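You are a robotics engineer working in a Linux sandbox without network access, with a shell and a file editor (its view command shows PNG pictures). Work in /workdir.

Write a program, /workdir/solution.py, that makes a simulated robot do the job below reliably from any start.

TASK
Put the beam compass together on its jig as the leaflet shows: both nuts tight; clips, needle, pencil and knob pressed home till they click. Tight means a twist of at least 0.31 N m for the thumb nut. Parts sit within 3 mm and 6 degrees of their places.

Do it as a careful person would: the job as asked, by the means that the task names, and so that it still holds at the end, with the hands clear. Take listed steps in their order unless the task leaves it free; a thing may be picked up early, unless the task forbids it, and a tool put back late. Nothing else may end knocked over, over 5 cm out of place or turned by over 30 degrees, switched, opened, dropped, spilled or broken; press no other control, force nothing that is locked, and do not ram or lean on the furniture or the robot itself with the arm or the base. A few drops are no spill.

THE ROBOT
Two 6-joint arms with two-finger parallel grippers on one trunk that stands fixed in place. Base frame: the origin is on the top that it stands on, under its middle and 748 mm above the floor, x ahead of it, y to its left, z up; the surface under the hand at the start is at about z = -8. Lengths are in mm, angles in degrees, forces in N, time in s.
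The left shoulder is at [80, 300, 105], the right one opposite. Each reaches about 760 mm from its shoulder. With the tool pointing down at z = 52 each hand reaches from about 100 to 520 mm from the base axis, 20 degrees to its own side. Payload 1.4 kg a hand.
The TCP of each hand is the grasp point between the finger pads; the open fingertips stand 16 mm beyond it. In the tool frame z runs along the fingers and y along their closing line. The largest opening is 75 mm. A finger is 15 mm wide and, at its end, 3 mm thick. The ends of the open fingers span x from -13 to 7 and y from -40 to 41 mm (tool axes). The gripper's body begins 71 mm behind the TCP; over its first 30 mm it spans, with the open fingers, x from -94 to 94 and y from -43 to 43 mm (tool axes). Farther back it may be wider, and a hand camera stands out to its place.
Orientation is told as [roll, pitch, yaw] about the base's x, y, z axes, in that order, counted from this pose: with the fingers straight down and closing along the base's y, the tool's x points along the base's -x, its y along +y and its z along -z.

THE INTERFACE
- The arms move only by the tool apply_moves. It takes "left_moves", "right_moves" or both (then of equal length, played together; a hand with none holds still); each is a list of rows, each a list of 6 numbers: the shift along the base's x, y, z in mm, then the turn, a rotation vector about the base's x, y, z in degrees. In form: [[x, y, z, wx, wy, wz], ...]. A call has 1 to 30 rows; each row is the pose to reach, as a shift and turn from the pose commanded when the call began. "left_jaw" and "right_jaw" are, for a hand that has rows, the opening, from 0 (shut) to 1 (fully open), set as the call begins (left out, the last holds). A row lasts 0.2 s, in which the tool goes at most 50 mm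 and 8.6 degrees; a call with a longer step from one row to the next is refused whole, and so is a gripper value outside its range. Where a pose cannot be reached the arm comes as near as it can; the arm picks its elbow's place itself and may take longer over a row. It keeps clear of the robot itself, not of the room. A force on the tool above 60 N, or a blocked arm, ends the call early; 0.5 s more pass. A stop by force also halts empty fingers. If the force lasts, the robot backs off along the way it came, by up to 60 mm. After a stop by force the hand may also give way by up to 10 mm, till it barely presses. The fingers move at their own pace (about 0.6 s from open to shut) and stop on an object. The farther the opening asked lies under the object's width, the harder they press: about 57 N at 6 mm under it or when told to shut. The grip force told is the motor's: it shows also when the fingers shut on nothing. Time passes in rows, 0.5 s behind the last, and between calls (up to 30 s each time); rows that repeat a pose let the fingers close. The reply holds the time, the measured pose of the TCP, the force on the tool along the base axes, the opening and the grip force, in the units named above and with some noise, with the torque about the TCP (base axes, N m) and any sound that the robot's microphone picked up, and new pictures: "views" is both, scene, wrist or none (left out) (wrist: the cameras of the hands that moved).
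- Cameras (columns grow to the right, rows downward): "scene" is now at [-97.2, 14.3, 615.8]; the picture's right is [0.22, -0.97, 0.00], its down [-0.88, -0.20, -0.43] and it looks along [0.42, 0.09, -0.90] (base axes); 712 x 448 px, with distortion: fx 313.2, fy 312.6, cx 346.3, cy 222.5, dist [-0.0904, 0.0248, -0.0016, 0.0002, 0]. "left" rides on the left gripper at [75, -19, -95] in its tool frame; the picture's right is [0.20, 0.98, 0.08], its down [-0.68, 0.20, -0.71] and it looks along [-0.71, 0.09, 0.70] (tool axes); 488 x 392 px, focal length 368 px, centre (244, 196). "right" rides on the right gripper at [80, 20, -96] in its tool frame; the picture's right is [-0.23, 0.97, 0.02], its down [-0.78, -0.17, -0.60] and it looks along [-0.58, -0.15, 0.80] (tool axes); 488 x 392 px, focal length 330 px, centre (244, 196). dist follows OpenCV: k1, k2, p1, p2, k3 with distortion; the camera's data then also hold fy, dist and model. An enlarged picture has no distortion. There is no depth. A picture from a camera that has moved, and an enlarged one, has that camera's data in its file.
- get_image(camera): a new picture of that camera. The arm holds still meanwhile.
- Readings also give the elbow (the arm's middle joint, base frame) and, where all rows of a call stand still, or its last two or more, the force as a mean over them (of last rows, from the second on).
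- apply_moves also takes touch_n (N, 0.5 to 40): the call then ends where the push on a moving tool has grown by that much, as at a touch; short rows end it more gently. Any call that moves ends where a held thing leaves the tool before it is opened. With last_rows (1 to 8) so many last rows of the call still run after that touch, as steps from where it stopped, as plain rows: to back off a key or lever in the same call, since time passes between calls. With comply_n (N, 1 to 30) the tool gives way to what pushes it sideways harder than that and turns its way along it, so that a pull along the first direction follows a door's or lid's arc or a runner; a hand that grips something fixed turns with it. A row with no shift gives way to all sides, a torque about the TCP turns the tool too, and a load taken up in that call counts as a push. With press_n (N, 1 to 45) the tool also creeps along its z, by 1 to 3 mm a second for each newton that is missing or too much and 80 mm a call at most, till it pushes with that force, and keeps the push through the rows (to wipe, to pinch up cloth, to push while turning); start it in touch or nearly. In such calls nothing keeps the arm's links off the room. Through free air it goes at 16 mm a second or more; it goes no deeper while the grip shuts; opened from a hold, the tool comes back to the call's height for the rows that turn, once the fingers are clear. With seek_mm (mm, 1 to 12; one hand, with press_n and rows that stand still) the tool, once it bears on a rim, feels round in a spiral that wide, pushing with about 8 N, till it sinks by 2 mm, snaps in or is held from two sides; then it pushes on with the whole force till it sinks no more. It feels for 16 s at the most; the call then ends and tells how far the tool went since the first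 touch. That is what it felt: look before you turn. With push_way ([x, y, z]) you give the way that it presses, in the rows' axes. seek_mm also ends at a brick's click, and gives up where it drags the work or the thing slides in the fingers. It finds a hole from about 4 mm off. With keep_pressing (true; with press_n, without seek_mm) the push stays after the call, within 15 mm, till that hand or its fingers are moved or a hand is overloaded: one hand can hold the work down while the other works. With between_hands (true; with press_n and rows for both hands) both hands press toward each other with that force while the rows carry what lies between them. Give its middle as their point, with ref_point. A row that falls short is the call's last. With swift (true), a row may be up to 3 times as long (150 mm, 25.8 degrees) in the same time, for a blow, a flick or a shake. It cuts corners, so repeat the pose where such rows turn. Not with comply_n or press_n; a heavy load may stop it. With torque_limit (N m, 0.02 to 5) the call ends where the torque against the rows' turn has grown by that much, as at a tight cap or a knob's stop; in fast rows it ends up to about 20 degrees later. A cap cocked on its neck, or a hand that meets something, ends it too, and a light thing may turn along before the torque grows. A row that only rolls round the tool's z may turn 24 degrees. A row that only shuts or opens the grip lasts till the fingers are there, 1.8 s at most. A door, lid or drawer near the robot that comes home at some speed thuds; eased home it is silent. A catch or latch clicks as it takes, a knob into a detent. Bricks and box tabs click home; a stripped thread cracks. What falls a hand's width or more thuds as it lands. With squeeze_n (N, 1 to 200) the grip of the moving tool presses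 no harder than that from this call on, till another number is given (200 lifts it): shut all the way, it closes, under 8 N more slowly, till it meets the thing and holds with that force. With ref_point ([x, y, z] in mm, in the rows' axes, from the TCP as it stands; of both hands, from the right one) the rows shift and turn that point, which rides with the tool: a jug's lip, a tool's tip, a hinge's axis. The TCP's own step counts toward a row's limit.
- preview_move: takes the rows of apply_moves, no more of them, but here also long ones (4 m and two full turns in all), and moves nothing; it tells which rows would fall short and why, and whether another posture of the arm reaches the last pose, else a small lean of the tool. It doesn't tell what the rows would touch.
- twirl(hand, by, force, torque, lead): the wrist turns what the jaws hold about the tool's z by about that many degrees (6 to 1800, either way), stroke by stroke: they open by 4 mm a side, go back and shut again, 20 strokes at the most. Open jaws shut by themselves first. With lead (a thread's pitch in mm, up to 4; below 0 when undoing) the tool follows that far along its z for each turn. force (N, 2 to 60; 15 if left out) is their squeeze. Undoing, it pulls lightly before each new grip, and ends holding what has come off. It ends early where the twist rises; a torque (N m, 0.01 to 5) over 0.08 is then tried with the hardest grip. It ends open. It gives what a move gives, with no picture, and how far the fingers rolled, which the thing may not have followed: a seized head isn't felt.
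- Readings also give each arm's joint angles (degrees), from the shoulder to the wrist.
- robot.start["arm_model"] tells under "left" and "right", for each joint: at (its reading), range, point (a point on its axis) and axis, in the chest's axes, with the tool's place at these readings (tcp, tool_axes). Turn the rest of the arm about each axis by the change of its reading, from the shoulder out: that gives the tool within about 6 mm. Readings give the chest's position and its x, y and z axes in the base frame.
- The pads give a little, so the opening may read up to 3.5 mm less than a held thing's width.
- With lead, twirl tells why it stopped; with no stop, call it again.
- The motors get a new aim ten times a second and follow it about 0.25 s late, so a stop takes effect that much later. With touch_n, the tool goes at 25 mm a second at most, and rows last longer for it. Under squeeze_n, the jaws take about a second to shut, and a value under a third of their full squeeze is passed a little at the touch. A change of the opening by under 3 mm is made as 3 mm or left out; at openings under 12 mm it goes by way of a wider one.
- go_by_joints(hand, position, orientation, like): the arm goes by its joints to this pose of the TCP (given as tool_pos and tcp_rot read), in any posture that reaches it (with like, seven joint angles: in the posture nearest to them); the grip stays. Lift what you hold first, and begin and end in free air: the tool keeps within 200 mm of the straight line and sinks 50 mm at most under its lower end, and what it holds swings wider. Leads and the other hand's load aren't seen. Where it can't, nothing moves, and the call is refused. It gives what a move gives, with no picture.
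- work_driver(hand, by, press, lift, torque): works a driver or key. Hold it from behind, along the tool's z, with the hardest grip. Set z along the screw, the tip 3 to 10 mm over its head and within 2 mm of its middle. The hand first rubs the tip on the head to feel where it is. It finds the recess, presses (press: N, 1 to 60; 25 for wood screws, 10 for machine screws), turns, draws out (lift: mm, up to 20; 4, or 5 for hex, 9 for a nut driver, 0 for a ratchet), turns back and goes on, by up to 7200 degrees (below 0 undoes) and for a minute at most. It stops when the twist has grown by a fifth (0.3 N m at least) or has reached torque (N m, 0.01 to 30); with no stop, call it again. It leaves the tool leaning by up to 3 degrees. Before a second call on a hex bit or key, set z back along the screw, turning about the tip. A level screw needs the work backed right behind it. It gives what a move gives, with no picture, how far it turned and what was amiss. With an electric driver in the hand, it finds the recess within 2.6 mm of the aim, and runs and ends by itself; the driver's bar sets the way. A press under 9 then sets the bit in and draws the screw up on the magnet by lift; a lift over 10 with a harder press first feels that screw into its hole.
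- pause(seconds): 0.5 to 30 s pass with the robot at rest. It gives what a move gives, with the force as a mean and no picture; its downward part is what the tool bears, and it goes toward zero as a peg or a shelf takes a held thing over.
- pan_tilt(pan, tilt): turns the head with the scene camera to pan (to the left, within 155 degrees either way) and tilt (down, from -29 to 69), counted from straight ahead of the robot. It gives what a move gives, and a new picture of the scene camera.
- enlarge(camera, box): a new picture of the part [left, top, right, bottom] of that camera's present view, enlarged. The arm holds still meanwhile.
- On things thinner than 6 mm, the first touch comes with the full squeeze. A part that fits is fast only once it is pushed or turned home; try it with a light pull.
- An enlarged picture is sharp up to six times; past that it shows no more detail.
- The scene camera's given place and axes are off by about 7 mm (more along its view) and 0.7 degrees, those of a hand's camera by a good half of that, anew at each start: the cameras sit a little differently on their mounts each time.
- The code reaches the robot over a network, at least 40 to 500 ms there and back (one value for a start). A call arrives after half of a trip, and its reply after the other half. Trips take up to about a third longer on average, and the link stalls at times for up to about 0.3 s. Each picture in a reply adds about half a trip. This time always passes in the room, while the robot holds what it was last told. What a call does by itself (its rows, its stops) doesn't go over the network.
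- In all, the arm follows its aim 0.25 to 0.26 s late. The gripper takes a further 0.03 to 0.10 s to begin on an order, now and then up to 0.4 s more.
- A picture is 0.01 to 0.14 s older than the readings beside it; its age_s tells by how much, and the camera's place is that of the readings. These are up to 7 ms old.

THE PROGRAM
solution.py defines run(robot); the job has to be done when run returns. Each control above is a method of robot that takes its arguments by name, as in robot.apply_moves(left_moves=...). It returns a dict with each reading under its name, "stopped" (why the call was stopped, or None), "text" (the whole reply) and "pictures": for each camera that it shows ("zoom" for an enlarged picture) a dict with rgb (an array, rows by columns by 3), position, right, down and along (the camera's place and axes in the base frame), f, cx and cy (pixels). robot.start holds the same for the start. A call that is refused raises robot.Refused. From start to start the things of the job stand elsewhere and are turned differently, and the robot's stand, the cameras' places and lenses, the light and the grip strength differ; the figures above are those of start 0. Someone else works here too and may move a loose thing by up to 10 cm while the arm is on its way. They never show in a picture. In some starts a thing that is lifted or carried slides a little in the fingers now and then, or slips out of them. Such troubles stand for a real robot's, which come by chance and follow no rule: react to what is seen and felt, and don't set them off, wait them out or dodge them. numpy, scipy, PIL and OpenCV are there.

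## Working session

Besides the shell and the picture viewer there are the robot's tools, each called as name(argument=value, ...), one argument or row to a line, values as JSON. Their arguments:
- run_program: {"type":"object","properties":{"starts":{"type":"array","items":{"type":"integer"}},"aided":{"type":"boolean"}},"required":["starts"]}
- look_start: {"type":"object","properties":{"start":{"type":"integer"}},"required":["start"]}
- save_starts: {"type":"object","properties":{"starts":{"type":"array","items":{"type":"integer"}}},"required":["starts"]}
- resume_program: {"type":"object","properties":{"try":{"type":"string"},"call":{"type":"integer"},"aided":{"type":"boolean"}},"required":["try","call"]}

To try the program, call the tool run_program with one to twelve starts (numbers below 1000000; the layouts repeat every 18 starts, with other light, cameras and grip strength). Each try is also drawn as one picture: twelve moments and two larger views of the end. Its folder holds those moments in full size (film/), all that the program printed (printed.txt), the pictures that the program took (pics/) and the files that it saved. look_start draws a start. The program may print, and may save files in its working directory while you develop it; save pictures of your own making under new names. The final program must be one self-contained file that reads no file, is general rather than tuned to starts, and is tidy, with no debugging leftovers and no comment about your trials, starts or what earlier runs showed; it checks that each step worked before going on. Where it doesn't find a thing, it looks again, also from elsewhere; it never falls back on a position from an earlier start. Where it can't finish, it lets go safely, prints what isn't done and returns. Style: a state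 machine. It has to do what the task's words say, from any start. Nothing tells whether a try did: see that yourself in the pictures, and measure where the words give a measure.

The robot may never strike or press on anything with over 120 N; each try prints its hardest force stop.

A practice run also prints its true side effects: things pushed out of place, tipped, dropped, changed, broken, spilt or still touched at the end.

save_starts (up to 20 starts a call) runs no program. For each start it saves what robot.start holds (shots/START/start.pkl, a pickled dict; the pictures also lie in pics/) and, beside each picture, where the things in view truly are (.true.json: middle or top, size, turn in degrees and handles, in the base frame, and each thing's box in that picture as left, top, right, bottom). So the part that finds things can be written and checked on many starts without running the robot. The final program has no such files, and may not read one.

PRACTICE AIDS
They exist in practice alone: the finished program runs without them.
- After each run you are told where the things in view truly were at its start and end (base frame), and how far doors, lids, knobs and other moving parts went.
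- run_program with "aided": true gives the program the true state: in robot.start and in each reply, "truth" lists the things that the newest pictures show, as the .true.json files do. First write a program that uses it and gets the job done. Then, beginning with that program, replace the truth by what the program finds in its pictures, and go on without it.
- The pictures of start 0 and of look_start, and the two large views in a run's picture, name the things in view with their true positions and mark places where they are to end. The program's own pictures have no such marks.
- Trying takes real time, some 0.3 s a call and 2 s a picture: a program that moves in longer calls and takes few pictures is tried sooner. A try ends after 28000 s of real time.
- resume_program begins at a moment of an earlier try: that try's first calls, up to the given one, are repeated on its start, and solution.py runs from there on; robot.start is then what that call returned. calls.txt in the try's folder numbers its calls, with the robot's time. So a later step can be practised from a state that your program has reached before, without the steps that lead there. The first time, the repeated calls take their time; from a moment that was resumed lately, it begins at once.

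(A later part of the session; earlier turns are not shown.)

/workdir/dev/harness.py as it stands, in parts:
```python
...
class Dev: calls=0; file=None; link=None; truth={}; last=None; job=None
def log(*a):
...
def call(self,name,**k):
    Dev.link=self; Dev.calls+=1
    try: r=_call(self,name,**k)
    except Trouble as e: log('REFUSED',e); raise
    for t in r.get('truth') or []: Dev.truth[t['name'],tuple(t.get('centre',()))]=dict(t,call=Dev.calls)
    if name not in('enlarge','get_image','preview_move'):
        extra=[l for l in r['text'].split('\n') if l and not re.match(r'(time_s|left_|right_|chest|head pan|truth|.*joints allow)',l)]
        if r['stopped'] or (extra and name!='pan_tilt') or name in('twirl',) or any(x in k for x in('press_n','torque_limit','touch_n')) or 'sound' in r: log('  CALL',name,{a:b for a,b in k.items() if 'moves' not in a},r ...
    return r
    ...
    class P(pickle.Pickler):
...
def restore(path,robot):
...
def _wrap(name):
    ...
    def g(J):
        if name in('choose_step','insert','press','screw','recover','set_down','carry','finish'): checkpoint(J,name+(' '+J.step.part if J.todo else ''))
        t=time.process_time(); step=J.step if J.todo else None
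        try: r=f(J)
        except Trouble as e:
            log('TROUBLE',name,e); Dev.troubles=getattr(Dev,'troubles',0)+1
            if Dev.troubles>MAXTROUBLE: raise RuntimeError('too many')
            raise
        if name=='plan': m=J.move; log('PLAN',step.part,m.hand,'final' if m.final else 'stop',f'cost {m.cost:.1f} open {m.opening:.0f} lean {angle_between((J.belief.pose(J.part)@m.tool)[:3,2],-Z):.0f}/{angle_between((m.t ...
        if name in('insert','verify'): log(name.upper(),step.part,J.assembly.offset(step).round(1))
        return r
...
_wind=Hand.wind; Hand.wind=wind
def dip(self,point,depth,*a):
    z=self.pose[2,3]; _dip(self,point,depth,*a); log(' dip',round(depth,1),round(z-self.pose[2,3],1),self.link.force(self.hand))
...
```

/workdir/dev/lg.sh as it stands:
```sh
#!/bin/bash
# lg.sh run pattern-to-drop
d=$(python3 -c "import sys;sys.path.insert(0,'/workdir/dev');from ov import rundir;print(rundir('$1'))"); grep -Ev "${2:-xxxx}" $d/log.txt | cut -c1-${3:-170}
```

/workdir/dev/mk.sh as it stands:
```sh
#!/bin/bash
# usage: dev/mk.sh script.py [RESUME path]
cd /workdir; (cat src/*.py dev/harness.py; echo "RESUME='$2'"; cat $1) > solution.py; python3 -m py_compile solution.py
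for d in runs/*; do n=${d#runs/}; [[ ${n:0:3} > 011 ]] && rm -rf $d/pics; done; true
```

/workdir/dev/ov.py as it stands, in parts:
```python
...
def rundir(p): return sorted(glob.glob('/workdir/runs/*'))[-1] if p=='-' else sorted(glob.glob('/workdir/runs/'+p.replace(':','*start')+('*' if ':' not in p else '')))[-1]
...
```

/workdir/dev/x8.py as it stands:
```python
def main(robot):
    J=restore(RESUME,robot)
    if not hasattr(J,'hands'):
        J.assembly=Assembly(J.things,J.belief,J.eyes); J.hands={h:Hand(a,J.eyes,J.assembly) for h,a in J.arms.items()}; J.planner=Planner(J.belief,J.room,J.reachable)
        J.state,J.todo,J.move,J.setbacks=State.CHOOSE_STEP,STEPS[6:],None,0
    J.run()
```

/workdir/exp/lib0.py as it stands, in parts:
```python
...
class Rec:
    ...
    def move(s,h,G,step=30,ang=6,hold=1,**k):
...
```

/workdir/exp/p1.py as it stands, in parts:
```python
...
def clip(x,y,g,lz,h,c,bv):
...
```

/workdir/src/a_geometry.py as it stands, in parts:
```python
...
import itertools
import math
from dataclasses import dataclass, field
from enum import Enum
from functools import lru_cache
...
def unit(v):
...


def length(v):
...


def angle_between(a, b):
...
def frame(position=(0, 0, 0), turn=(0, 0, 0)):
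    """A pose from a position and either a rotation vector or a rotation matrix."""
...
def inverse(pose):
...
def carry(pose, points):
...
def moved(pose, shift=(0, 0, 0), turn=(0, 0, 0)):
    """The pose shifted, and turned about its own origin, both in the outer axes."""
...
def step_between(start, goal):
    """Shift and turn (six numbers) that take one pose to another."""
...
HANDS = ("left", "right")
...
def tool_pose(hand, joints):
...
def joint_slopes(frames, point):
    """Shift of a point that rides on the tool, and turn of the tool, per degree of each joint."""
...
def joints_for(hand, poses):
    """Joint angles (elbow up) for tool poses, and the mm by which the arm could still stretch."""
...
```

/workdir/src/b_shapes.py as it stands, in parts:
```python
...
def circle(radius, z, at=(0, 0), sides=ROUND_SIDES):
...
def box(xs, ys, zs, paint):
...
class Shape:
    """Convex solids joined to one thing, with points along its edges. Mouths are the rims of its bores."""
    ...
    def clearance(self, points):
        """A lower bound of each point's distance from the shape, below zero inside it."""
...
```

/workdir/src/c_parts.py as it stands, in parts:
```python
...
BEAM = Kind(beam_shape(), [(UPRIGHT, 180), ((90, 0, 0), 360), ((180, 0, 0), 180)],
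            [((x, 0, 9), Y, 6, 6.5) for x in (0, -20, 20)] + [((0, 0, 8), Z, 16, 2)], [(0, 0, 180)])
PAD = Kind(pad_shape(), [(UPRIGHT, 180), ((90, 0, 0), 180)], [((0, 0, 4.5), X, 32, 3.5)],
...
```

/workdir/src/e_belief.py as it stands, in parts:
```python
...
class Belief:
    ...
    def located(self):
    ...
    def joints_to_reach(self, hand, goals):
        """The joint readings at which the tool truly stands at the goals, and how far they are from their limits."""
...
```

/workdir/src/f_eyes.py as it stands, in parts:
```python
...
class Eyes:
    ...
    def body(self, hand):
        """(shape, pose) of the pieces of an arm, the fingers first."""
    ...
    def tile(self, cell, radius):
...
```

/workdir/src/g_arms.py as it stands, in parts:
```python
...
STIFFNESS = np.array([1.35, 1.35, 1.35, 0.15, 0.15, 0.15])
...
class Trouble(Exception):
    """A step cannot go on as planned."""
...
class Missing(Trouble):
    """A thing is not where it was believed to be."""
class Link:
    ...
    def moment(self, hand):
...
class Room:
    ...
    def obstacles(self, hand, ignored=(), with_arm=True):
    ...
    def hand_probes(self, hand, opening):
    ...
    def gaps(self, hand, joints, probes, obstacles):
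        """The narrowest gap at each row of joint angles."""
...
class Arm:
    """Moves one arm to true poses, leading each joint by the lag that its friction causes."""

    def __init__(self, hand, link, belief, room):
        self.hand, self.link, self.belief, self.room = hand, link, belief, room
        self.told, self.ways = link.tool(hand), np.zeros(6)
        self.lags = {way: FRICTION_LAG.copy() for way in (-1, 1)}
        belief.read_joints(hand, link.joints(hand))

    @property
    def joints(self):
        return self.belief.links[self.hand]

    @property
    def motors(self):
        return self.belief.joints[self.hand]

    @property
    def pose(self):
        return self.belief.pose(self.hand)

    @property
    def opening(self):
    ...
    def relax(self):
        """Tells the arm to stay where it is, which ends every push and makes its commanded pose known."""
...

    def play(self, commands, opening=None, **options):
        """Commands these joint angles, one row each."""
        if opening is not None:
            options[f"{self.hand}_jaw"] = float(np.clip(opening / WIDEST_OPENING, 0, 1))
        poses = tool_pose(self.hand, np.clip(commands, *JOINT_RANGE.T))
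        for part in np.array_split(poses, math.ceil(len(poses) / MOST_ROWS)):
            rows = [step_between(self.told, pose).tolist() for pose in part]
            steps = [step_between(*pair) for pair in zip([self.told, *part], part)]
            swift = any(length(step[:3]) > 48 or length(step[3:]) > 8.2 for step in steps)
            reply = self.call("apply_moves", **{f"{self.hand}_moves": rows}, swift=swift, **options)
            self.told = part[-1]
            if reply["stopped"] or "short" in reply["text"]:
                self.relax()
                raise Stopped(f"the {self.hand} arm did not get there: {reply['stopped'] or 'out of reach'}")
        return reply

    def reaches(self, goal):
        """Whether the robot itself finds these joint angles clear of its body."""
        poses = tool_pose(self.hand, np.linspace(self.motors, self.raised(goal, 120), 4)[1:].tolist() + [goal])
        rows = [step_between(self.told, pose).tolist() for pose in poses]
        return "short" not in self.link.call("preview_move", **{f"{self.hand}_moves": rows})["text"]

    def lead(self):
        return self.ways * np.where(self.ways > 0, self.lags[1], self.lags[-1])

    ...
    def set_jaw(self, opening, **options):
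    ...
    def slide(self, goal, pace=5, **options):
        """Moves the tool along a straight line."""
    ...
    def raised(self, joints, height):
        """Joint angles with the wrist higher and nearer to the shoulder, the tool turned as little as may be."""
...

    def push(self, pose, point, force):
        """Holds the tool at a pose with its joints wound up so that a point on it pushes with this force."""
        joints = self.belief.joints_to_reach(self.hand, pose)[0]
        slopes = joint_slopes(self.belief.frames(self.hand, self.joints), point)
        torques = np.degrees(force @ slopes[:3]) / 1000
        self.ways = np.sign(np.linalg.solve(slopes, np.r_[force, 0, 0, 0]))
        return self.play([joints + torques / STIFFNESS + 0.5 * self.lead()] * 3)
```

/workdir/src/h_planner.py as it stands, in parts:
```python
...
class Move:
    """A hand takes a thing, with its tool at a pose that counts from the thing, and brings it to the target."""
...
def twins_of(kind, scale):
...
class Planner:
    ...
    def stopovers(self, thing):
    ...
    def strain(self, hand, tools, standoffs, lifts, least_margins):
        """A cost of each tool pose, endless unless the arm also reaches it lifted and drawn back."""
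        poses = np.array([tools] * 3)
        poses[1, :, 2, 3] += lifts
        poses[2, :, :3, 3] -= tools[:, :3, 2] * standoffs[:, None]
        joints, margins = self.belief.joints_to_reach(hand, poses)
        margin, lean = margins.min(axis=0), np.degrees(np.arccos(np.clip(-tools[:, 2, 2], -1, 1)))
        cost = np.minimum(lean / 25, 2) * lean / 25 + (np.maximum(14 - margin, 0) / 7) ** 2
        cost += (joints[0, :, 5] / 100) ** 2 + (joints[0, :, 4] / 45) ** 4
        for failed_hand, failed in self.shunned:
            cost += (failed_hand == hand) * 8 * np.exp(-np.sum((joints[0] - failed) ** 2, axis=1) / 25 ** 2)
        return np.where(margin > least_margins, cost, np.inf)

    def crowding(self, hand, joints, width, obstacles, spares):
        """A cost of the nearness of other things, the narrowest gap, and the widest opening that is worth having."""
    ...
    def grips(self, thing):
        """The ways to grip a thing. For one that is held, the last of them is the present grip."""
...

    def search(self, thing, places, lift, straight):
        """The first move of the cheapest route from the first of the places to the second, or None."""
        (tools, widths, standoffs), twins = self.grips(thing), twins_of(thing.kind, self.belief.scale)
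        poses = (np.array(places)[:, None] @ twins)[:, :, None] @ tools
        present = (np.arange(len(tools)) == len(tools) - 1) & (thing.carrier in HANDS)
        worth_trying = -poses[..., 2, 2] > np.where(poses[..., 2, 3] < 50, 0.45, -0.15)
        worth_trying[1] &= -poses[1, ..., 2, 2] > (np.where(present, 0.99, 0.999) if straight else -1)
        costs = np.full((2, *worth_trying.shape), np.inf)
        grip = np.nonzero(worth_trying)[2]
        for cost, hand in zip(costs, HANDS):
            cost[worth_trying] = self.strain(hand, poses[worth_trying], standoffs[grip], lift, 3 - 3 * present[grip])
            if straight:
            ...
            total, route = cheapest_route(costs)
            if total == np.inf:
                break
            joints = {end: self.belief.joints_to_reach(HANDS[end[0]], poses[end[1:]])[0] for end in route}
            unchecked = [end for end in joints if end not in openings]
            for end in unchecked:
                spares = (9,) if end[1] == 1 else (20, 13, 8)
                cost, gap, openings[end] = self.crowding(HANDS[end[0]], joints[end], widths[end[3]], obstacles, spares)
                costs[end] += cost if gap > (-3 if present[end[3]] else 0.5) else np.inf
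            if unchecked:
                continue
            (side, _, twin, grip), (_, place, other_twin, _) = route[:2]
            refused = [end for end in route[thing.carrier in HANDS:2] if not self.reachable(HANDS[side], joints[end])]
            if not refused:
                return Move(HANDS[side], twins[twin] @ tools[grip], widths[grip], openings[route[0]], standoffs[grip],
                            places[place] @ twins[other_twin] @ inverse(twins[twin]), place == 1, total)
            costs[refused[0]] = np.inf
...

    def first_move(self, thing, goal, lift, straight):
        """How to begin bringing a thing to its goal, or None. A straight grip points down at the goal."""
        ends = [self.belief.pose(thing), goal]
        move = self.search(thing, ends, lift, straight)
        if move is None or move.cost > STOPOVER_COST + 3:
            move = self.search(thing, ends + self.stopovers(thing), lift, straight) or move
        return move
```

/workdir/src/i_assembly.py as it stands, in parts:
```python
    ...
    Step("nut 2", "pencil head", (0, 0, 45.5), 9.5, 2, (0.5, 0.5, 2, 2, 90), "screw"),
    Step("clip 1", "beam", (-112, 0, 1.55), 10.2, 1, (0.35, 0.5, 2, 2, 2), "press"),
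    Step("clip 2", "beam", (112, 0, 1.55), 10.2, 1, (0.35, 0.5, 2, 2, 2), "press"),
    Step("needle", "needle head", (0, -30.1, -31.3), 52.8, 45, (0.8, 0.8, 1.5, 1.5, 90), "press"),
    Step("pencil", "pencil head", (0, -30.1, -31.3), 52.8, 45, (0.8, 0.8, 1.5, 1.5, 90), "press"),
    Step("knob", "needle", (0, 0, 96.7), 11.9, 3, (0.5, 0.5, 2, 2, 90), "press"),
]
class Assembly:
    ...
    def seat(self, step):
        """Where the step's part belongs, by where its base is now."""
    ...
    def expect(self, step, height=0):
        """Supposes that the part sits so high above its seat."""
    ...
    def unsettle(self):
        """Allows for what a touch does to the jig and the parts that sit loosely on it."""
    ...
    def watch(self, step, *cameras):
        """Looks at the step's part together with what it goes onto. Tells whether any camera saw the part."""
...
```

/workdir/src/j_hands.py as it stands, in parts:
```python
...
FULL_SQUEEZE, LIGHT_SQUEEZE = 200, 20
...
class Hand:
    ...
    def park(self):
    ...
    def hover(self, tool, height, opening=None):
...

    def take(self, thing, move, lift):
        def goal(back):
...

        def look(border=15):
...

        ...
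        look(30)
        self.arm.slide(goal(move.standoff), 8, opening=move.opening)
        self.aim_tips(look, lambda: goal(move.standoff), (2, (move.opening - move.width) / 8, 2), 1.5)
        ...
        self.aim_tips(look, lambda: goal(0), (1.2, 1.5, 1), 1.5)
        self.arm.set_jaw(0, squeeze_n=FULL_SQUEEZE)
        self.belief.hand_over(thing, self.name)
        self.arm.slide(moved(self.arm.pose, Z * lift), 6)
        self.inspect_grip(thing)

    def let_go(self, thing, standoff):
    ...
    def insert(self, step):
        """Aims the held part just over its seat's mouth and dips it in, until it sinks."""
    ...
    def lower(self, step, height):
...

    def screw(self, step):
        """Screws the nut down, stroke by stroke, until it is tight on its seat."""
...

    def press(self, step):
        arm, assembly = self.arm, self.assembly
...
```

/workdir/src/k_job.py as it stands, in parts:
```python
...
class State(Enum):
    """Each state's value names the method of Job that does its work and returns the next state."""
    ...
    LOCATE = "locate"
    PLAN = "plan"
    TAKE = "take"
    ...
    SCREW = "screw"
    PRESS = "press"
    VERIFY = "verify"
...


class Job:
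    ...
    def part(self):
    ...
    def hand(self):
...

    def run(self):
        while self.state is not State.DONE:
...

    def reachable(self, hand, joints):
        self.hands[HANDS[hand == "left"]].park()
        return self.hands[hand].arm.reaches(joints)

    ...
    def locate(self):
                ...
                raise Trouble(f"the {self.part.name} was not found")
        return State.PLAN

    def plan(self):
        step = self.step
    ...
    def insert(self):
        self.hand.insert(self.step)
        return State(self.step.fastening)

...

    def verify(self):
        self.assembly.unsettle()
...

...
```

```bash
cd /workdir; cat > dev/off.py <<'E'
# exec this: loads src and harness, gives load(run,call)
import glob,os,sys,types
os.chdir('/workdir/tmp')
for f in sorted(glob.glob('/workdir/src/*.py'))+['/workdir/dev/harness.py']: exec(compile(open(f).read(),f,'exec'))
sys.path.insert(0,'/workdir/dev'); from ov import rundir
def load(run,call):
    J=restore(f'{rundir(run)}/ck/{call}.pkl',None); J.planner.reachable=lambda *a:True; return J
E
cat > exp/t.py <<'E'
exec(open('/workdir/dev/off.py').read())
J=load('025',693); B=J.belief; P=J.planner; t=J.part; print(B.pose(t), B.pose(J.jig)[:3,3])
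tools,w,so=P.grips(t); print(len(tools))
for nm,pl in(('start',B.pose(t)),('goal',J.assembly.seat(J.step))):
  for h in HANDS:
    T=pl@tools; c=P.strain(h,T,so,19,3); ok=np.flatnonzero(c<np.inf); q=B.joints_to_reach(h,T)[0]; ob=J.room.obstacles(None,[t],False)
    g=[P.crowding(h,q[k],w[k],ob,(9,))[1] for k in ok]
    print(nm,h,' '.join(f'{k}:{angle_between(T[k,:3,2],-Z):.0f}/{x:.0f}' for k,x in zip(ok,g) if x>-4))
print(len(P.stopovers(t)))
E
python3 exp/t.py; python3 dev/ov.py 025 3 330 692 693 691; grep -n preview runs/025_start2/calls.txt | tail -70 | head -3 | cut -c1-400
```

```text
[[   0.03   -0.05   -1.    380.12]
 [  -0.     -1.      0.05 -204.91]
 [  -1.      0.     -0.03    7.03]
 [   0.      0.      0.      1.  ]] [296.07  10.36  -3.28]
192
start left 
start right 9:21/-2 10:13/-2 11:6/-1 12:2/-1 13:9/-2 14:17/-2 15:24/-3 16:32/-3
goal left 13:83/2 14:75/2 15:68/2 16:60/2 17:53/2 18:45/2 19:38/2 20:30/3 21:23/5 22:15/7 62:75/3 63:68/4 64:60/6 65:53/7 66:45/9 67:38/9 68:30/9 69:23/8 70:15/4 71:8/1 72:0/-1 73:7/-2 74:15/-4 119:7/-1 120:0/-2 121:8/-2 122:15/-2 123:23/-2 124:30/-2 125:38/-2 126:45/-2 127:53/-3 128:60/-2 129:68/-2 130:75/-2 175:53/-2 176:60/-2
goal right 26:15/9 27:22/6 28:30/4 29:37/-0 123:23/-2 124:30/-2 125:38/-2 126:45/-2 127:53/-3 128:60/-2 129:68/-2 130:75/-2 169:8/-1 170:15/-1 171:23/-1 172:30/-1 173:38/-2 174:45/-2 175:53/-2 176:60/-2 177:68/-1 178:75/-2
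54
341:341 475.0 s preview_move
342:342 475.3 s preview_move
343:343 475.5 s preview_move
```

View /workdir/tmp/a.png

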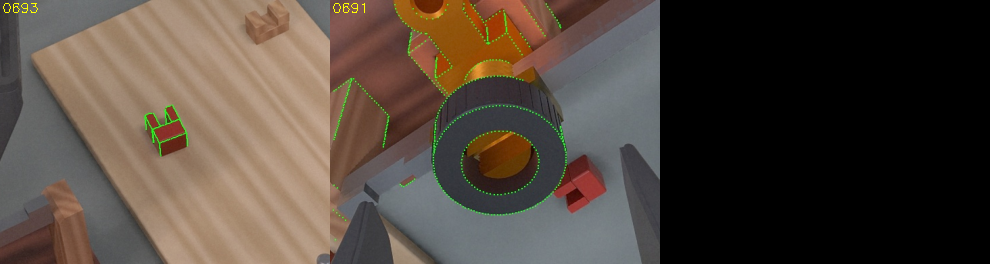

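```bash
cd /workdir; cat > dev/ed.py <<'E'
def ed(name,*pairs):
    import glob
    p=glob.glob(f'/workdir/src/{name}_*.py')[0] if len(name)==1 else '/workdir/'+name; s=open(p).read()
    for a,b in zip(pairs[::2],pairs[1::2]):
        if isinstance(a,tuple):
            i=s.index(a[0]); j=s.index(a[1],i) if a[1] else len(s); s=s[:i]+b+s[j:]
        else:
            assert a in s,(name,a); s=s.replace(a,b)
    open(p,'w').write(s)
E
python3 - <<'E'
exec(open('/workdir/dev/ed.py').read())
ed('h','def search(self, thing, places, lift, straight):','def search(self, thing, places, lift, straight, leeway):',
'costs[end] += cost if gap > (-3 if present[end[3]] else 0.5) else np.inf','least_gap = -3 if present[end[3]] else 0.5 - leeway * (end[1] == 0)\n                costs[end] += min(cost, 6) if gap > least_gap else np.inf',
'def first_move(self, thing, goal, lift, straight):','def first_move(self, thing, goal, lift, straight, leeway):',
'or None. A straight grip points down at the goal."""','or None.\n\n        A straight grip points down at the goal. The leeway allows for doubt about where the thing lies."""',
'lift, straight)\n','lift, straight, leeway)\n','lift, straight) or','lift, straight, leeway) or')
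ed('j',('    def take(self','        self.arm.slide(goal(move.standoff), 8'),'''    def approach(self, thing, move):
        """Hovers over a thing and looks at it and at what lies around it."""
        self.hover(self.belief.pose(thing) @ move.tool @ frame(-Z * move.standoff), 45, max(move.opening, 50))
        corners = self.eyes.corners(thing)
        around = [other for other in self.belief.located() if other is not thing and other.kind.shape.clearance(
            carry(inverse(self.belief.pose(other)), corners)).min() < 70]
        if around:
            self.eyes.look(self.name, around, corners, 90)
        if self.eyes.look(self.name, [thing], border=30) != [True]:
            raise Missing(f"the {thing.name} is not where it was")

    def take(self, thing, move, lift):
        def goal(back):
            return self.belief.pose(thing) @ move.tool @ frame(-Z * back)

        def look():
            if self.eyes.look(self.name, [thing]) == [False]:
                raise Missing(f"the {thing.name} is not where it was")

        if length(step_between(self.arm.pose, goal(move.standoff)) - 45 * np.eye(6)[2]) > 20:
            self.approach(thing, move)
''')
ed('k','    PLAN = "plan"','    APPROACH = "approach"\n    PLAN = "plan"',
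('        return State.PLAN\n\n    def plan','    def take'),'''        return State.APPROACH

    def choose_move(self, *leeways):
        step, goal = self.step, self.assembly.seat(self.step)
        for leeway in leeways:
            if move := self.planner.first_move(self.part, goal, step.lift, step.fastening == "screw", leeway):
                self.move = move
                return
        raise Trouble(f"no hand can bring the {step.part} to its place")

    def approach(self):
        self.choose_move(8)
        self.hand.approach(self.part, self.move)
        return State.PLAN

    def plan(self):
        self.choose_move(0, 2)
        return State.CARRY if self.part.carrier in HANDS else State.TAKE

''')
ed('dev/harness.py',"    if name not in('enlarge'","    if name=='preview_move' and 'short' in r['text']: log('  preview',r['text'][:330].replace('\\n',' | '))\n    if name not in('enlarge'","if name=='plan':","if name in('plan','approach'):","or any(x in k for x in('press_n','torque_limit','touch_n')) ","",",r['stopped'],' | '.join(extra)",",' | '.join(extra)")
E
dev/mk.sh dev/x8.py /workdir/runs/025_start2/ck/691.pkl
```

```text
(no output)
```

resume_program(
  try="025_start2",
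  call=691,
)

```text
start 2: the program ran to its end; ended at 1429 s after 275 calls; force stops 0; side effects: beam clip is still touched; beam clip does not stay where it was left; picture: runs/026_start2/film.png
truly, at the start (base frame, mm): needle head middle [406.0, 161.0, 26.0], turned 63.0 degrees; pencil head middle [336.0, 346.0, 35.0], turned -176.0 degrees; compass beam middle [323.0, -289.0, 24.0], turned 4.0 degrees; pressure pad middle [241.0, 317.0, 19.0], turned -87.0 degrees; pressure pad middle [245.0, 242.0, 19.0], turned -87.0 degrees; thumb nut middle [188.0, 335.0, 14.0], turned 152.0 degrees; end clip middle [394.0, -75.0, 6.0], turned 95.0 degrees; thumb nut middle [290.0, 226.0, 14.0], turned -145.0 degrees; end clip middle [366.0, -201.0, 15.0], turned 179.0 degrees; compass needle middle [200.0, -203.0, 65.0], turned -86.0 degrees; holder pencil middle [204.0, -253.0, 70.0], turned -86.0 degrees; wooden knob middle [172.0, -155.0, 10.0], turned 160.0 degrees; beam board middle [320.0, -242.0, 31.0], turned -86.0 degrees; head board middle [249.0, 280.0, 7.0], turned -87.0 degrees; white t-shirt middle [356.0, -543.0, 37.0], its own corners (two of the hem, then the upper outer ends) [[353.0, -481.0, 4.0], [360.0, -544.0, 4.0], [264.0, -586.0, 4.0], [432.0, -491.0, 4.0]], the middle of its top edge [356.0, -634.0, 6.0], 19% lying open; flag middle [342.0, 549.0, 17.0], its own corners [[316.0, 472.0, 4.0], [282.0, 567.0, 0.0], [284.0, 633.0, 0.0], [439.0, 520.0, 1.0]], 36% lying open
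truly, at the end (base frame, mm): needle head middle [279.0, 86.0, 87.0], turned -88.0 degrees; pencil head middle [286.0, -63.0, 82.0], turned -89.0 degrees; compass beam middle [296.0, 11.0, 87.0], turned 92.0 degrees; pressure pad middle [293.0, 85.0, 101.0], turned -89.0 degrees; pressure pad middle [299.0, -64.0, 96.0], turned 90.0 degrees; thumb nut middle [293.0, 85.0, 112.0], turned 17.0 degrees; end clip middle [300.0, -99.0, 95.0], turned -90.0 degrees; thumb nut middle [299.0, -64.0, 107.0], turned 57.0 degrees; end clip middle [291.0, 122.0, 95.0], turned 92.0 degrees; compass jig middle [281.0, 11.0, 43.0], turned -87.0 degrees; compass leaflet middle [586.0, 35.0, 132.0], turned -85.0 degrees; head board middle [249.0, 279.0, 7.0], turned -87.0 degrees; flag middle [342.0, 549.0, 17.0], its own corners [[316.0, 472.0, 4.0], [282.0, 567.0, 0.0], [284.0, 633.0, 0.0], [439.0, 520.0, 1.0]], 36% lying open; light switch rocker middle [668.0, 382.0, 502.0], turned to 7.0 degrees (shut -7.0, open 7.0)
truly, parts that move: light switch rocker turns from -7 (shut) to 7 (open) degrees: 7 at the start, 7 to 7 on the way, 7 at the end
VERIFY: the clip 1 is not on its seat
TAKE: the clip 2 is not where it was
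PLAN: no hand can bring the clip 2 to its place
crashed
```

```bash
cd /workdir; dev/lg.sh - 'see|nudge|photo|miss|preview' 210; grep preview runs/026*/log.txt | awk 'NR%8==1' | head -4
```

```text
691 1090s CHECKPOINT choose_step clip 1 cpu 1
698 1101s PLAN clip 1 right stop cost 26.5 open 36 lean 39/53 cpu 3.4
700 1101s PLAN clip 1 right stop cost 22.6 open 36 lean 17/15 cpu 3.0
711 1119s PLAN clip 1 right stop cost 19.7 open 0 lean 17/16 cpu 0.7
711 1119s CHECKPOINT carry clip 1 cpu 8
713 1126s CHECKPOINT set_down clip 1 cpu 8
717 1132s  dip 5.4 4.1 [-0.6 -0.5  1.3]
755 1163s PLAN clip 1 left final cost 15.7 open 36 lean 47/45 cpu 1.8
759 1163s PLAN clip 1 left final cost 13.2 open 36 lean 32/60 cpu 0.8
781 1197s PLAN clip 1 left final cost 7.8 open 0 lean 31/59 cpu 0.0
781 1197s CHECKPOINT carry clip 1 cpu 12
784 1207s CHECKPOINT insert clip 1 cpu 12
791 1214s  aim 2 0.9
792 1216s  dip 7.8 8.0 [2.5 2.3 1.4]
795 1216s INSERT clip 1 [-1.4 -0.   5.6 -1.9  4.4  4.1]
795 1216s CHECKPOINT press clip 1 cpu 13
796 1219s PUSH 4 [-2.2  0.2  2.7 -0.6  2.   1.5] F [-1.4 -2.5  5.7] [ 0.02 -0.03  0.57] lag [ 0.5  2.2  0.7  2.5  1.1 -3.1] tau [-0.24 -1.38 -1.5  -0.18 -0.79  0.27]
798 1221s PUSH 8 [-2.9 -0.   1.5 -0.6  2.   1.5] F [ 0.  -0.4 11.9] [0.05 0.18 0.56] lag [ 0.2  3.   1.9  2.7  4.6 -2.7] tau [ 0.47 -2.63 -3.38 -0.49 -1.2   0.37]
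800 1222s PUSH 12 [-3.6 -0.6  0.2 -0.7  2.   1.5] F [-0.3 -1.5 14.8] [-0.06  0.1   0.55] lag [ 0.1  3.6  2.8  3.5  8.1 -2.3] tau [ 0.16 -3.4  -4.3  -0.72 -1.78  0.3 ]
802 1224s PUSH 16 [-4.7 -2.3 -2.6 -1.1  2.3  1.4] F [ 1.2  0.1 19.8] [0.   0.28 0.26] lag [ 0.   4.2  3.6  4.  11.2 -2. ] tau [ 0.48 -4.36 -5.85 -0.99 -2.16  0.25]
804 1226s PUSH 20 [-5.5 -4.3 -6.7 -2.   2.6  1.4] F [ 0.7  1.2 22.8] [-0.22  0.31  0.18] lag [ 0.1  4.5  4.5  4.2 14.4 -1.9] tau [ 0.57 -5.03 -6.47 -0.96 -2.67  0.26]
806 1227s PUSH 24 [-6.  -4.6 -7.9 -2.   2.8  1.4] F [-0.5  1.6 29.1] [-0.17  0.35  0.2 ] lag [ 0.1  5.4  5.9  3.9 17.6 -2. ] tau [ 0.48 -6.43 -7.92 -1.   -3.38  0.34]
808 1229s PUSH 28 [-6.4 -5.3 -8.9 -2.1  2.9  1.5] F [ 0.9  3.6 34.1] [-0.11  0.32  0.22] lag [ 0.1  6.2  6.7  4.7 20.7 -2.1] tau [ 1.18 -7.59 -9.64 -1.45 -3.58  0.25]
813 1236s TROUBLE verify the clip 1 is not on its seat
813 1236s CHECKPOINT recover clip 1 cpu 13
821 1251s PLAN clip 1 left final cost 1.3 open 36 lean 15/15 cpu 0.3
823 1251s PLAN clip 1 left final cost 1.5 open 36 lean 15/15 cpu 0.1
836 1267s PLAN clip 1 left final cost 0.8 open 0 lean 15/16 cpu 0.0
836 1267s CHECKPOINT carry clip 1 cpu 14
838 1270s CHECKPOINT insert clip 1 cpu 14
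843 1274s  aim 1 0.9
844 1277s  dip 7.9 6.8 [ 0.8 -0.5  0.9]
845 1277s INSERT clip 1 [ 0.4 -0.3  7.3 -1.2  1.  -0.1]
845 1277s CHECKPOINT press clip 1 cpu 14
846 1279s PUSH 4 [-0.1  0.4  0.9 -0.8  1.   0. ] F [ 5.  -2.6  4. ] [ 0.13  0.03 -0.04] lag [ 0.2 -0.1  0.9  0.3 -0.  -0.2] tau [ 0.29 -0.98 -2.48 -1.37  0.23 -0.26]
848 1281s PUSH 8 [-0.4  0.  -0.7 -0.1  0.6 -0. ] F [ 3.5 -1.4 10. ] [ 0.07  0.13 -0.01] lag [ 0.3  1.6  1.8  0.6 -0.  -0.1] tau [ 0.32 -2.58 -3.66 -1.08  0.1  -0.15]
850 1282s PUSH 12 [-1.2 -0.5 -2.4 -0.1  0.7 -0. ] F [ 2.4 -0.8 13.3] [ 0.03  0.14 -0.03] lag [ 0.3  2.5  2.5  1.3 -0.  -0.1] tau [ 0.23 -3.49 -4.29 -0.9   0.01 -0.12]
852 1284s PUSH 16 [-1.7 -1.  -3.7 -0.   0.7 -0. ] F [ 0.3 -0.7 16.2] [0.04 0.13 0.01] lag [ 0.2  3.5  3.2  1.8  0.1 -0.1] tau [-0.09 -4.27 -4.67 -0.59 -0.19  0.  ]
854 1286s   CALL apply_moves {'swift': False} heard: snap
854 1286s PUSH 20 [-1.8 -1.4 -5.  -0.1  0.7 -0. ] F [ 0.2  0.  21.1] [-0.13  0.09  0.  ] lag [ 0.3  4.2  4.   2.3  0.3 -0.1] tau [ 0.04 -5.73 -6.06 -0.76 -0.25 -0.02]
856 1287s PUSH 24 [-3.  -2.9 -8.2 -0.6  1.2 -0.1] F [ 2.1 -0.4 23. ] [-0.1   0.13  0.02] lag [ 0.3  4.7  4.7  2.6  0.4 -0.1] tau [ 0.31 -6.17 -6.95 -1.13 -0.11 -0.07]
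861 1293s VERIFY clip 1 [-0.6 -2.8  0.7 10.6 -0.8  0.3]
861 1293s CHECKPOINT choose_step clip 2 cpu 15
870 1306s PLAN clip 2 right final cost 18.7 open 36 lean 18/67 cpu 0.9
874 1306s PLAN clip 2 right final cost 10.1 open 36 lean 26/60 cpu 0.2
883 1323s TROUBLE take the clip 2 is not where it was
883 1323s CHECKPOINT recover clip 2 cpu 16
893 1339s PLAN clip 2 right final cost 16.5 open 36 lean 31/60 cpu 0.8
893 1339s TROUBLE plan no hand can bring the clip 2 to its place
893 1339s CHECKPOINT recover clip 2 cpu 19
903 1358s PLAN clip 2 right final cost 17.0 open 24 lean 29/59 cpu 0.8
907 1358s PLAN clip 2 right final cost 14.9 open 36 lean 22/67 cpu 0.5
925 1379s PLAN clip 2 right final cost 10.4 open 0 lean 24/66 cpu 0.2
925 1379s CHECKPOINT carry clip 2 cpu 21
927 1386s CHECKPOINT insert clip 2 cpu 21
950 1412s  aim 10 0.9
951 1416s  dip 7.5 6.7 [ 1.2 -1.6  0.8]
952 1416s INSERT clip 2 [-1.1 -1.3  7.1 -2.9  1.9  2. ]
952 1416s CHECKPOINT press clip 2 cpu 25
953 1417s PUSH 4 [ 0.1 -1.5  5.6 -0.9  0.4  0.2] F [ 3.2 -4.   5.7] [0.1  0.06 0.22] lag [ 0.5  0.4  1.3 -0.1 -4.9 -0.5] tau [-1.27 -1.26 -2.29 -0.75  0.23  0.16]
955 1419s PUSH 8 [ 0.4 -2.1  4.2 -1.1  0.1  0.1] F [ 2.8 -4.   9.8] [0.21 0.12 0.18] lag [ 0.4  1.3  2.3  1.8 -7.7 -0.4] tau [-1.23 -2.2  -3.47 -0.97  0.81  0.07]
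957 1421s PUSH 12 [ 1.2 -2.   2.7 -0.8 -0.2 -0.2] F [ 1.6 -4.1 13.6] [0.3  0.17 0.21] lag [  0.4   2.3   3.    3.7 -10.7  -0.2] tau [-0.99 -3.09 -4.4  -1.07  1.43 -0.02]
959 1422s PUSH 16 [ 1.7 -2.7  1.2 -1.  -0.3 -0.2] F [ 0.3 -4.9 19.2] [0.37 0.18 0.21] lag [  0.4   3.1   4.    5.1 -13.9  -0.3] tau [-0.91 -4.43 -5.84 -1.27  2.18 -0.08]
961 1424s PUSH 20 [ 2.9 -3.9 -4.4 -1.5 -0.8 -0.4] F [-1.  -1.2 19.7] [0.48 0.17 0.19] lag [  0.5   3.4   4.5   6.9 -16.9  -0.4] tau [ 0.12 -4.56 -5.87 -1.26  2.74 -0.15]
963 1426s PUSH 24 [  4.7   2.7 -10.5   0.8  -2.   -0.9] F [ 0.  -3.6 23.8] [0.27 0.27 0.66] lag [  0.3   4.5   5.4   9.5 -18.5  -0.8] tau [-0.14 -5.51 -7.26 -1.67  2.9   0.03]
965 1426s REFUSED apply_moves was refused: row 1 steps farther than a row can; nothing moved
965 1426s TROUBLE press apply_moves was refused: row 1 steps farther than a row can; nothing moved
965 1426s Traceback (most recent call last):
  File "solution.py", line 1105, in call
Refused: row 1 steps farther than a row can; nothing moved

The above exception was the direct cause of the following exception:

Traceback (most recent call last):
  File "solution.py", line 2111, in g
  File "solution.py", line 2003, in press
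  File "solution.py", line 1872, in press
  File "solution.py", line 1266, in set_jaw
  File "solution.py", line 1245, in play
  File "solution.py", line 1225, in call
  File "solution.py", line 2044, in call
  File "solution.py", line 1107, in call
<run_path>.Trouble: apply_moves was refused: row 1 steps farther than a row can; nothing moved

During handling of the above exception, another exception occurred:

Traceback (most recent call last):
  File "solution.py", line 2094, in run
  File "solution.py", line 2143, in main
  File "solution.py", line 1932, in run
  File "solution.py", line 2114, in g
RuntimeError: too many

965 1426s END cpu 25
724 1146s   preview left hand would fall short: row 3, 4 (row 3: joint 6 at its end (1 is at the shoulder); short by 75.0 mm and 124.0 degrees; another posture of the arm reaches the last pose)
742 1146s   preview left hand would fall short: row 3, 4 (row 3: joint 6 at its end (1 is at the shoulder); short by 76.0 mm and 126.0 degrees; another posture of the arm reaches the last pose)
```

```bash
cd /workdir; python3 dev/ov.py 026 5 250 791 795 797 801 805 809 845 847 853 855 857 861 950 952 954 958 960 962 964 883
```

```text
(no output)
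```

View /workdir/tmp/a.png

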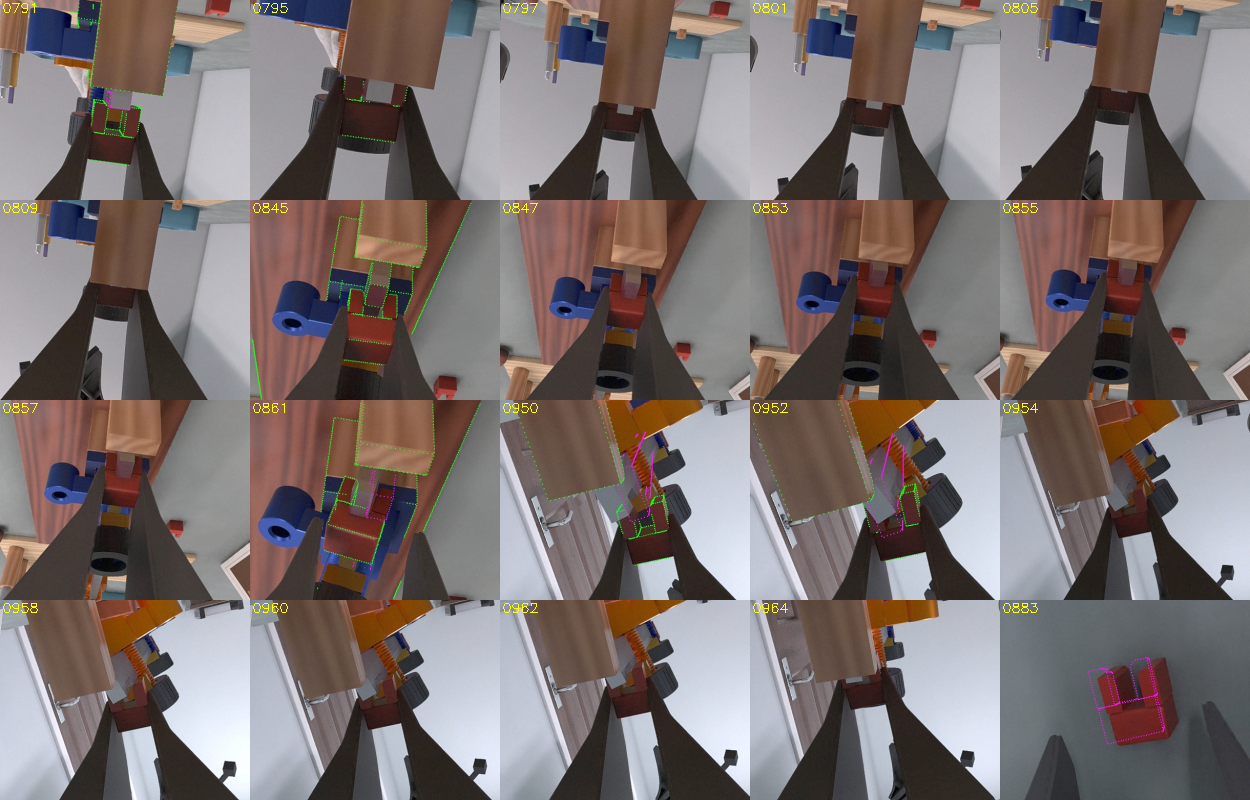

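```bash
cd /workdir; python3 - <<'E'
exec(open('/workdir/dev/ed.py').read())
ed('a','import math\n','import math\nimport re\n')
ed('c','for x in (0, -20, 20)]','for x in (0, -15, 15, -30, 30)]')
ed('g','''    def play(self''','''    def rows(self, poses):
        """Poses as rows that count from the commanded pose, their turns running on beyond half a circle."""
        rows = [np.zeros(6)]
        for pose in poses:
            row = step_between(self.told, pose)
            beyond = row - np.r_[0, 0, 0, 360 * unit(row[3:])]
            rows.append(min(row, beyond, key=lambda each: length(each - rows[-1])))
        return {f"{self.hand}_moves": np.array(rows[1:]).tolist()}

    def play(self''',
'''            rows = [step_between(self.told, pose).tolist() for pose in part]
''','','**{f"{self.hand}_moves": rows}, swift','**self.rows(part), swift',
('        poses = tool_pose(self.hand, np.linspace(self.motors, self.raised(goal, 120)','    def lead'),'''        poses = tool_pose(self.hand, np.vstack([np.linspace(self.motors, self.raised(goal, 80), 7), goal]))
        return not re.search(r"short: row [\\d, ]*8", self.link.call("preview_move", **self.rows(poses))["text"])

''',
('    def push(self',None),'''    def windup(self, joints):
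        """How far beyond its place each joint is told to go, per newton with which the fingertips push each way."""
        frames = self.belief.frames(self.hand, joints)
        return np.degrees(joint_slopes(frames, carry(frames[6], 10 * Z))[:3]) / 1000 / STIFFNESS

    def push(self, joints, force):
        """Winds the joints up, or back, until the tool pushes with this force. Tells whether a click was heard."""
        start, goal = joints_for(self.hand, self.told)[0], joints + force @ self.windup(joints)
        ramp = np.linspace(start, goal, 2 + int(np.abs(goal - start).max() / 2.5))
        return bool(re.search("heard.*(snap|click)", self.play([*ramp[1:], goal, goal])["text"]))
''')
ed('h','''        for failed_hand''','''        cost += 8 * np.maximum(tools[:, 2] @ self.room.eyes.mount[hand][:, 2] + 0.35, 0)
        for failed_hand''',
'''    def first_move(''','''    def pushing_grip(self, thing, hand, neighbours):
        """The grip on a seated thing with which a hand pushes down best, keeping well off the neighbours."""
        (tools, widths, standoffs), twins = self.grips(thing), twins_of(thing.kind, self.belief.scale)
        tools = (twins[:, None] @ tools).reshape(-1, 4, 4)
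        widths, standoffs, pose = np.tile(widths, len(twins)), np.tile(standoffs, len(twins)), self.belief.pose(thing)
        costs, best = self.strain(hand, pose @ tools, standoffs, 0, 2), None
        obstacles = self.room.obstacles(None, [thing], with_arm=False)
        for k in np.argsort(costs):
            if costs[k] >= (best.cost if best else np.inf):
                break
            joints = self.belief.joints_to_reach(hand, pose @ tools[k])[0]
            crowded, gap, opening = self.crowding(hand, joints, widths[k], obstacles, (20, 13))
            room = self.room.gaps(hand, joints, self.room.hand_probes(hand, opening), neighbours)[0]
            cost = costs[k] + crowded + (max(30 - room, 0) / 8) ** 2
            if gap > 0.5 and cost < (best.cost if best else 40):
                best = Move(hand, tools[k], widths[k], opening, standoffs[k], pose, True, cost)
        if best is None:
            raise Trouble(f"the {hand} hand finds no grip on the {thing.name}")
        return best

    def first_move(''')
ed('i','''    @property
    def lift''','''    @property
    def presser(self):
        return HANDS[self.base == "pencil head" or self.seat[0] > 0]

    @property
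    def lift''','10.2, 1, (0.35','10.2, 8, (0.35','52.8, 45,','52.8, 50,','11.9, 3,','11.9, 9,')
ed('j','''    def take(self, thing, move, lift):
''','''    def grip(self, thing, move):
''','''        self.arm.set_jaw(0, squeeze_n=FULL_SQUEEZE)
        self.belief.hand_over''','''        self.arm.set_jaw(0, squeeze_n=FULL_SQUEEZE)

    def take(self, thing, move, lift):
        self.grip(thing, move)
        self.belief.hand_over''',
'''        self.hover(self.belief.pose(thing) @ move.tool @ frame(-Z * move.standoff), 45''','''        self.arm.relax()
        self.hover(self.belief.pose(thing) @ move.tool @ frame(-Z * move.standoff), 45''',
('    def press(self',None),'''    def press(self, step, helper):
        """Pushes the gripped part down ever harder until it clicks, while the helper keeps the beam from tipping."""
        across, up = self.belief.pose(self.assembly.jig)[:3, 1:3].T
        along, start, braced = np.cross(across, up), self.arm.pose, helper.arm.motors
        wrist = helper.arm.windup(braced)[:, 3:]
        for force in range(6, 49, 3):
            brace = 0.3 * force * across * (step.base != "beam") - (10 + 0.5 * force) * up
            easing = -(along @ wrist) @ (brace @ wrist) / length(along @ wrist) ** 2
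            clicked = helper.arm.push(braced, brace + along * np.clip(easing, -10, 10))
            joints = self.belief.joints_to_reach(self.name, moved(start, Z * (self.arm.pose - start)[2, 3]))[0]
            if clicked := clicked or self.arm.push(joints, -force * up):
                break
        for arm in (self.arm, helper.arm):
            arm.push(arm.motors, np.zeros(3))
        return clicked
''')
ed('k','    PRESS = "press"','    BRACE = "brace"\n    PRESS = "press"',
'KIT = {','PRESSING_ROOM = Shape([box(45, 100, (80, 300), "paper")], spacing=100)\nKIT = {',
('        return State(self.step.fastening)','    def screw'),'''        return State.SCREW if self.step.fastening == "screw" else State.PLACE

    def place(self):
        step = self.step
        self.hand.lower(step, step.depth - step.entry + 1)
        self.hand.let_go(self.part, self.move.standoff)
        self.assembly.unsettle()
        self.assembly.expect(step, step.depth - step.entry)
        if not self.assembly.watch(step, self.hand.name):
            raise Missing(f"the {step.part} is not on its seat")
        return State.BRACE if step.fastening == "press" else State.VERIFY

''',
('    def press(self','    def verify'),'''    def brace(self):
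        presser, beam = self.hands[self.step.presser], self.things["beam"]
        presser.park()
        kept_free = PRESSING_ROOM, self.assembly.seat(self.step) @ frame(Z * self.part.kind.grips[0][0][2]), 1
        self.move = self.planner.pushing_grip(beam, self.other(presser).name, [kept_free])
        self.hand.grip(beam, self.move)
        return State.PRESS

    def press(self):
        helper = self.hand
        neighbours = [(shape, pose, 1) for shape, pose in self.eyes.body(helper.name)]
        self.move = self.planner.pushing_grip(self.part, self.step.presser, neighbours)
        self.hand.grip(self.part, self.move)
        clicked = self.hand.press(self.step, helper)
        self.hand.let_go(self.part, self.move.standoff)
        helper.let_go(self.things["beam"], 25)
        if not clicked:
            raise Trouble(f"the {self.step.part} did not click")
        return State.VERIFY

''',
'''    def run(self):''','''    def other(self, hand):
        return self.hands[HANDS[hand.name == "left"]]

    def run(self):''','self.hands[HANDS[hand == "left"]].park()','self.other(self.hands[hand]).park()')
ed('dev/harness.py',"'press','screw',","'press','brace','screw',","if name in('insert','verify')","if name in('insert','verify','place')","if name in('plan','approach'):","if name in('plan','approach','brace','press'):",
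"def dip(self","""def push(self,q,f):
    p=self.pose; r=_push(self,q,f); log('  push',self.hand[0],f.round(),'F',self.link.force(self.hand).round(),self.link.moment(self.hand).round(1),'d',step_between(p,self.pose).round(1),r); return r
_push=Arm.push; Arm.push=push
def dip(self""")
E
dev/mk.sh dev/x8.py /workdir/runs/025_start2/ck/691.pkl; sed -i 's/^    J.run()/    J.todo=STEPS[-len(J.todo):]; J.run()/' dev/x8.py;  dev/mk.sh dev/x8.py /workdir/runs/025_start2/ck/691.pkl
```

```text
(no output)
```

resume_program(
  try="025_start2",
  call=691,
)

```text
start 2: the program ran to its end; ended at 1277 s after 143 calls; force stops 0; side effects: beam clip is still touched; picture: runs/027_start2/film.png
truly, at the start (base frame, mm): needle head middle [406.0, 161.0, 26.0], turned 63.0 degrees; pencil head middle [336.0, 346.0, 35.0], turned -176.0 degrees; compass beam middle [323.0, -289.0, 24.0], turned 4.0 degrees; pressure pad middle [241.0, 317.0, 19.0], turned -87.0 degrees; pressure pad middle [245.0, 242.0, 19.0], turned -87.0 degrees; thumb nut middle [188.0, 335.0, 14.0], turned 152.0 degrees; end clip middle [394.0, -75.0, 6.0], turned 95.0 degrees; thumb nut middle [290.0, 226.0, 14.0], turned -145.0 degrees; end clip middle [366.0, -201.0, 15.0], turned 179.0 degrees; compass needle middle [200.0, -203.0, 65.0], turned -86.0 degrees; holder pencil middle [204.0, -253.0, 70.0], turned -86.0 degrees; wooden knob middle [172.0, -155.0, 10.0], turned 160.0 degrees; beam board middle [320.0, -242.0, 31.0], turned -86.0 degrees; head board middle [249.0, 280.0, 7.0], turned -87.0 degrees; white t-shirt middle [356.0, -543.0, 37.0], its own corners (two of the hem, then the upper outer ends) [[353.0, -481.0, 4.0], [360.0, -544.0, 4.0], [264.0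, -586.0, 4.0], [432.0, -491.0, 4.0]], the middle of its top edge [356.0, -634.0, 6.0], 19% lying open; flag middle [342.0, 549.0, 17.0], its own corners [[316.0, 472.0, 4.0], [282.0, 567.0, 0.0], [284.0, 633.0, 0.0], [439.0, 520.0, 1.0]], 36% lying open
truly, at the end (base frame, mm): needle head middle [279.0, 86.0, 82.0], turned -89.0 degrees; compass beam middle [296.0, 12.0, 84.0], turned 93.0 degrees; thumb nut middle [292.0, 87.0, 107.0], turned 16.0 degrees; thumb nut middle [299.0, -62.0, 107.0], turned 57.0 degrees; end clip middle [291.0, 121.0, 92.0], turned 92.0 degrees; holder pencil middle [204.0, -253.0, 70.0], turned -86.0 degrees; compass jig middle [281.0, 11.0, 43.0], turned -87.0 degrees; compass leaflet middle [586.0, 35.0, 132.0], turned -85.0 degrees; white t-shirt middle [356.0, -543.0, 37.0], its own corners (two of the hem, then the upper outer ends) [[353.0, -481.0, 4.0], [360.0, -544.0, 4.0], [264.0, -586.0, 4.0], [432.0, -491.0, 4.0]], the middle of its top edge [356.0, -634.0, 6.0], 19% lying open; laundry tray middle [350.0, -542.0, 25.0], turned -88.0 degrees
INSERT: the clip 1 is not in the hand as it should be
INSERT: the clip 1 is not in the hand as it should be
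INSERT: the clip 1 is not in the hand as it should be
crashed
```

```bash
cd /workdir; dev/lg.sh - 'see|nudge|photo|miss|CHECKP' 170 | sed 's/\. / /g; s/\.\]/]/g; s/  */ /g'
```

```text
699 1102s PLAN clip 1 right stop cost 28.0 open 36 lean 39/53 cpu 3.2
701 1102s PLAN clip 1 right stop cost 25.6 open 36 lean 17/15 cpu 3.3
713 1121s PLAN clip 1 right stop cost 22.7 open 0 lean 17/16 cpu 0.8
721 1136s dip 3.4 3.6 [-1.4 1.2 1.1]
735 1159s PLAN clip 1 left final cost 17.6 open 36 lean 32/60 cpu 1.4
739 1159s PLAN clip 1 left final cost 18.2 open 36 lean 32/60 cpu 1.2
753 1184s PLAN clip 1 left final cost 11.5 open 0 lean 32/58 cpu 0.2
769 1208s aim 5 0.9
770 1211s dip 10.4 10.4 [-0.7 0.4 -0.1]
773 1211s TROUBLE insert the clip 1 is not in the hand as it should be
776 1214s PLAN clip 1 left final cost 11.5 open 0 lean 58/58 cpu 0.2
785 1224s aim 2 0.9
786 1228s dip 9.7 9.9 [-1.3 -2 -1.2]
789 1228s TROUBLE insert the clip 1 is not in the hand as it should be
792 1231s PLAN clip 1 left final cost 11.7 open 0 lean 58/58 cpu 0.2
803 1242s aim 3 0.9
804 1246s dip 10.3 9.2 [0.1 0.1 2.4]
807 1246s TROUBLE insert the clip 1 is not in the hand as it should be
810 1249s PLAN clip 1 left final cost 11.7 open 0 lean 58/58 cpu 0.2
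829 1270s aim 7 0.7
830 1273s dip 10.2 10.2 [-1 -0.2 0.7]
833 1273s TROUBLE insert the clip 1 is not in the hand as it should be
833 1273s Traceback (most recent call last):
 File "solution.py", line 2178, in g
 File "solution.py", line 2037, in insert
 File "solution.py", line 1846, in insert
 File "solution.py", line 1828, in look
 File "solution.py", line 1763, in inspect_grip
<run_path>.Trouble: the clip 1 is not in the hand as it should be

During handling of the above exception, another exception occurred:

Traceback (most recent call last):
 File "solution.py", line 2161, in run
 File "solution.py", line 2213, in main
 File "solution.py", line 1981, in run
 File "solution.py", line 2181, in g
RuntimeError: too many

833 1273s END cpu 17
```

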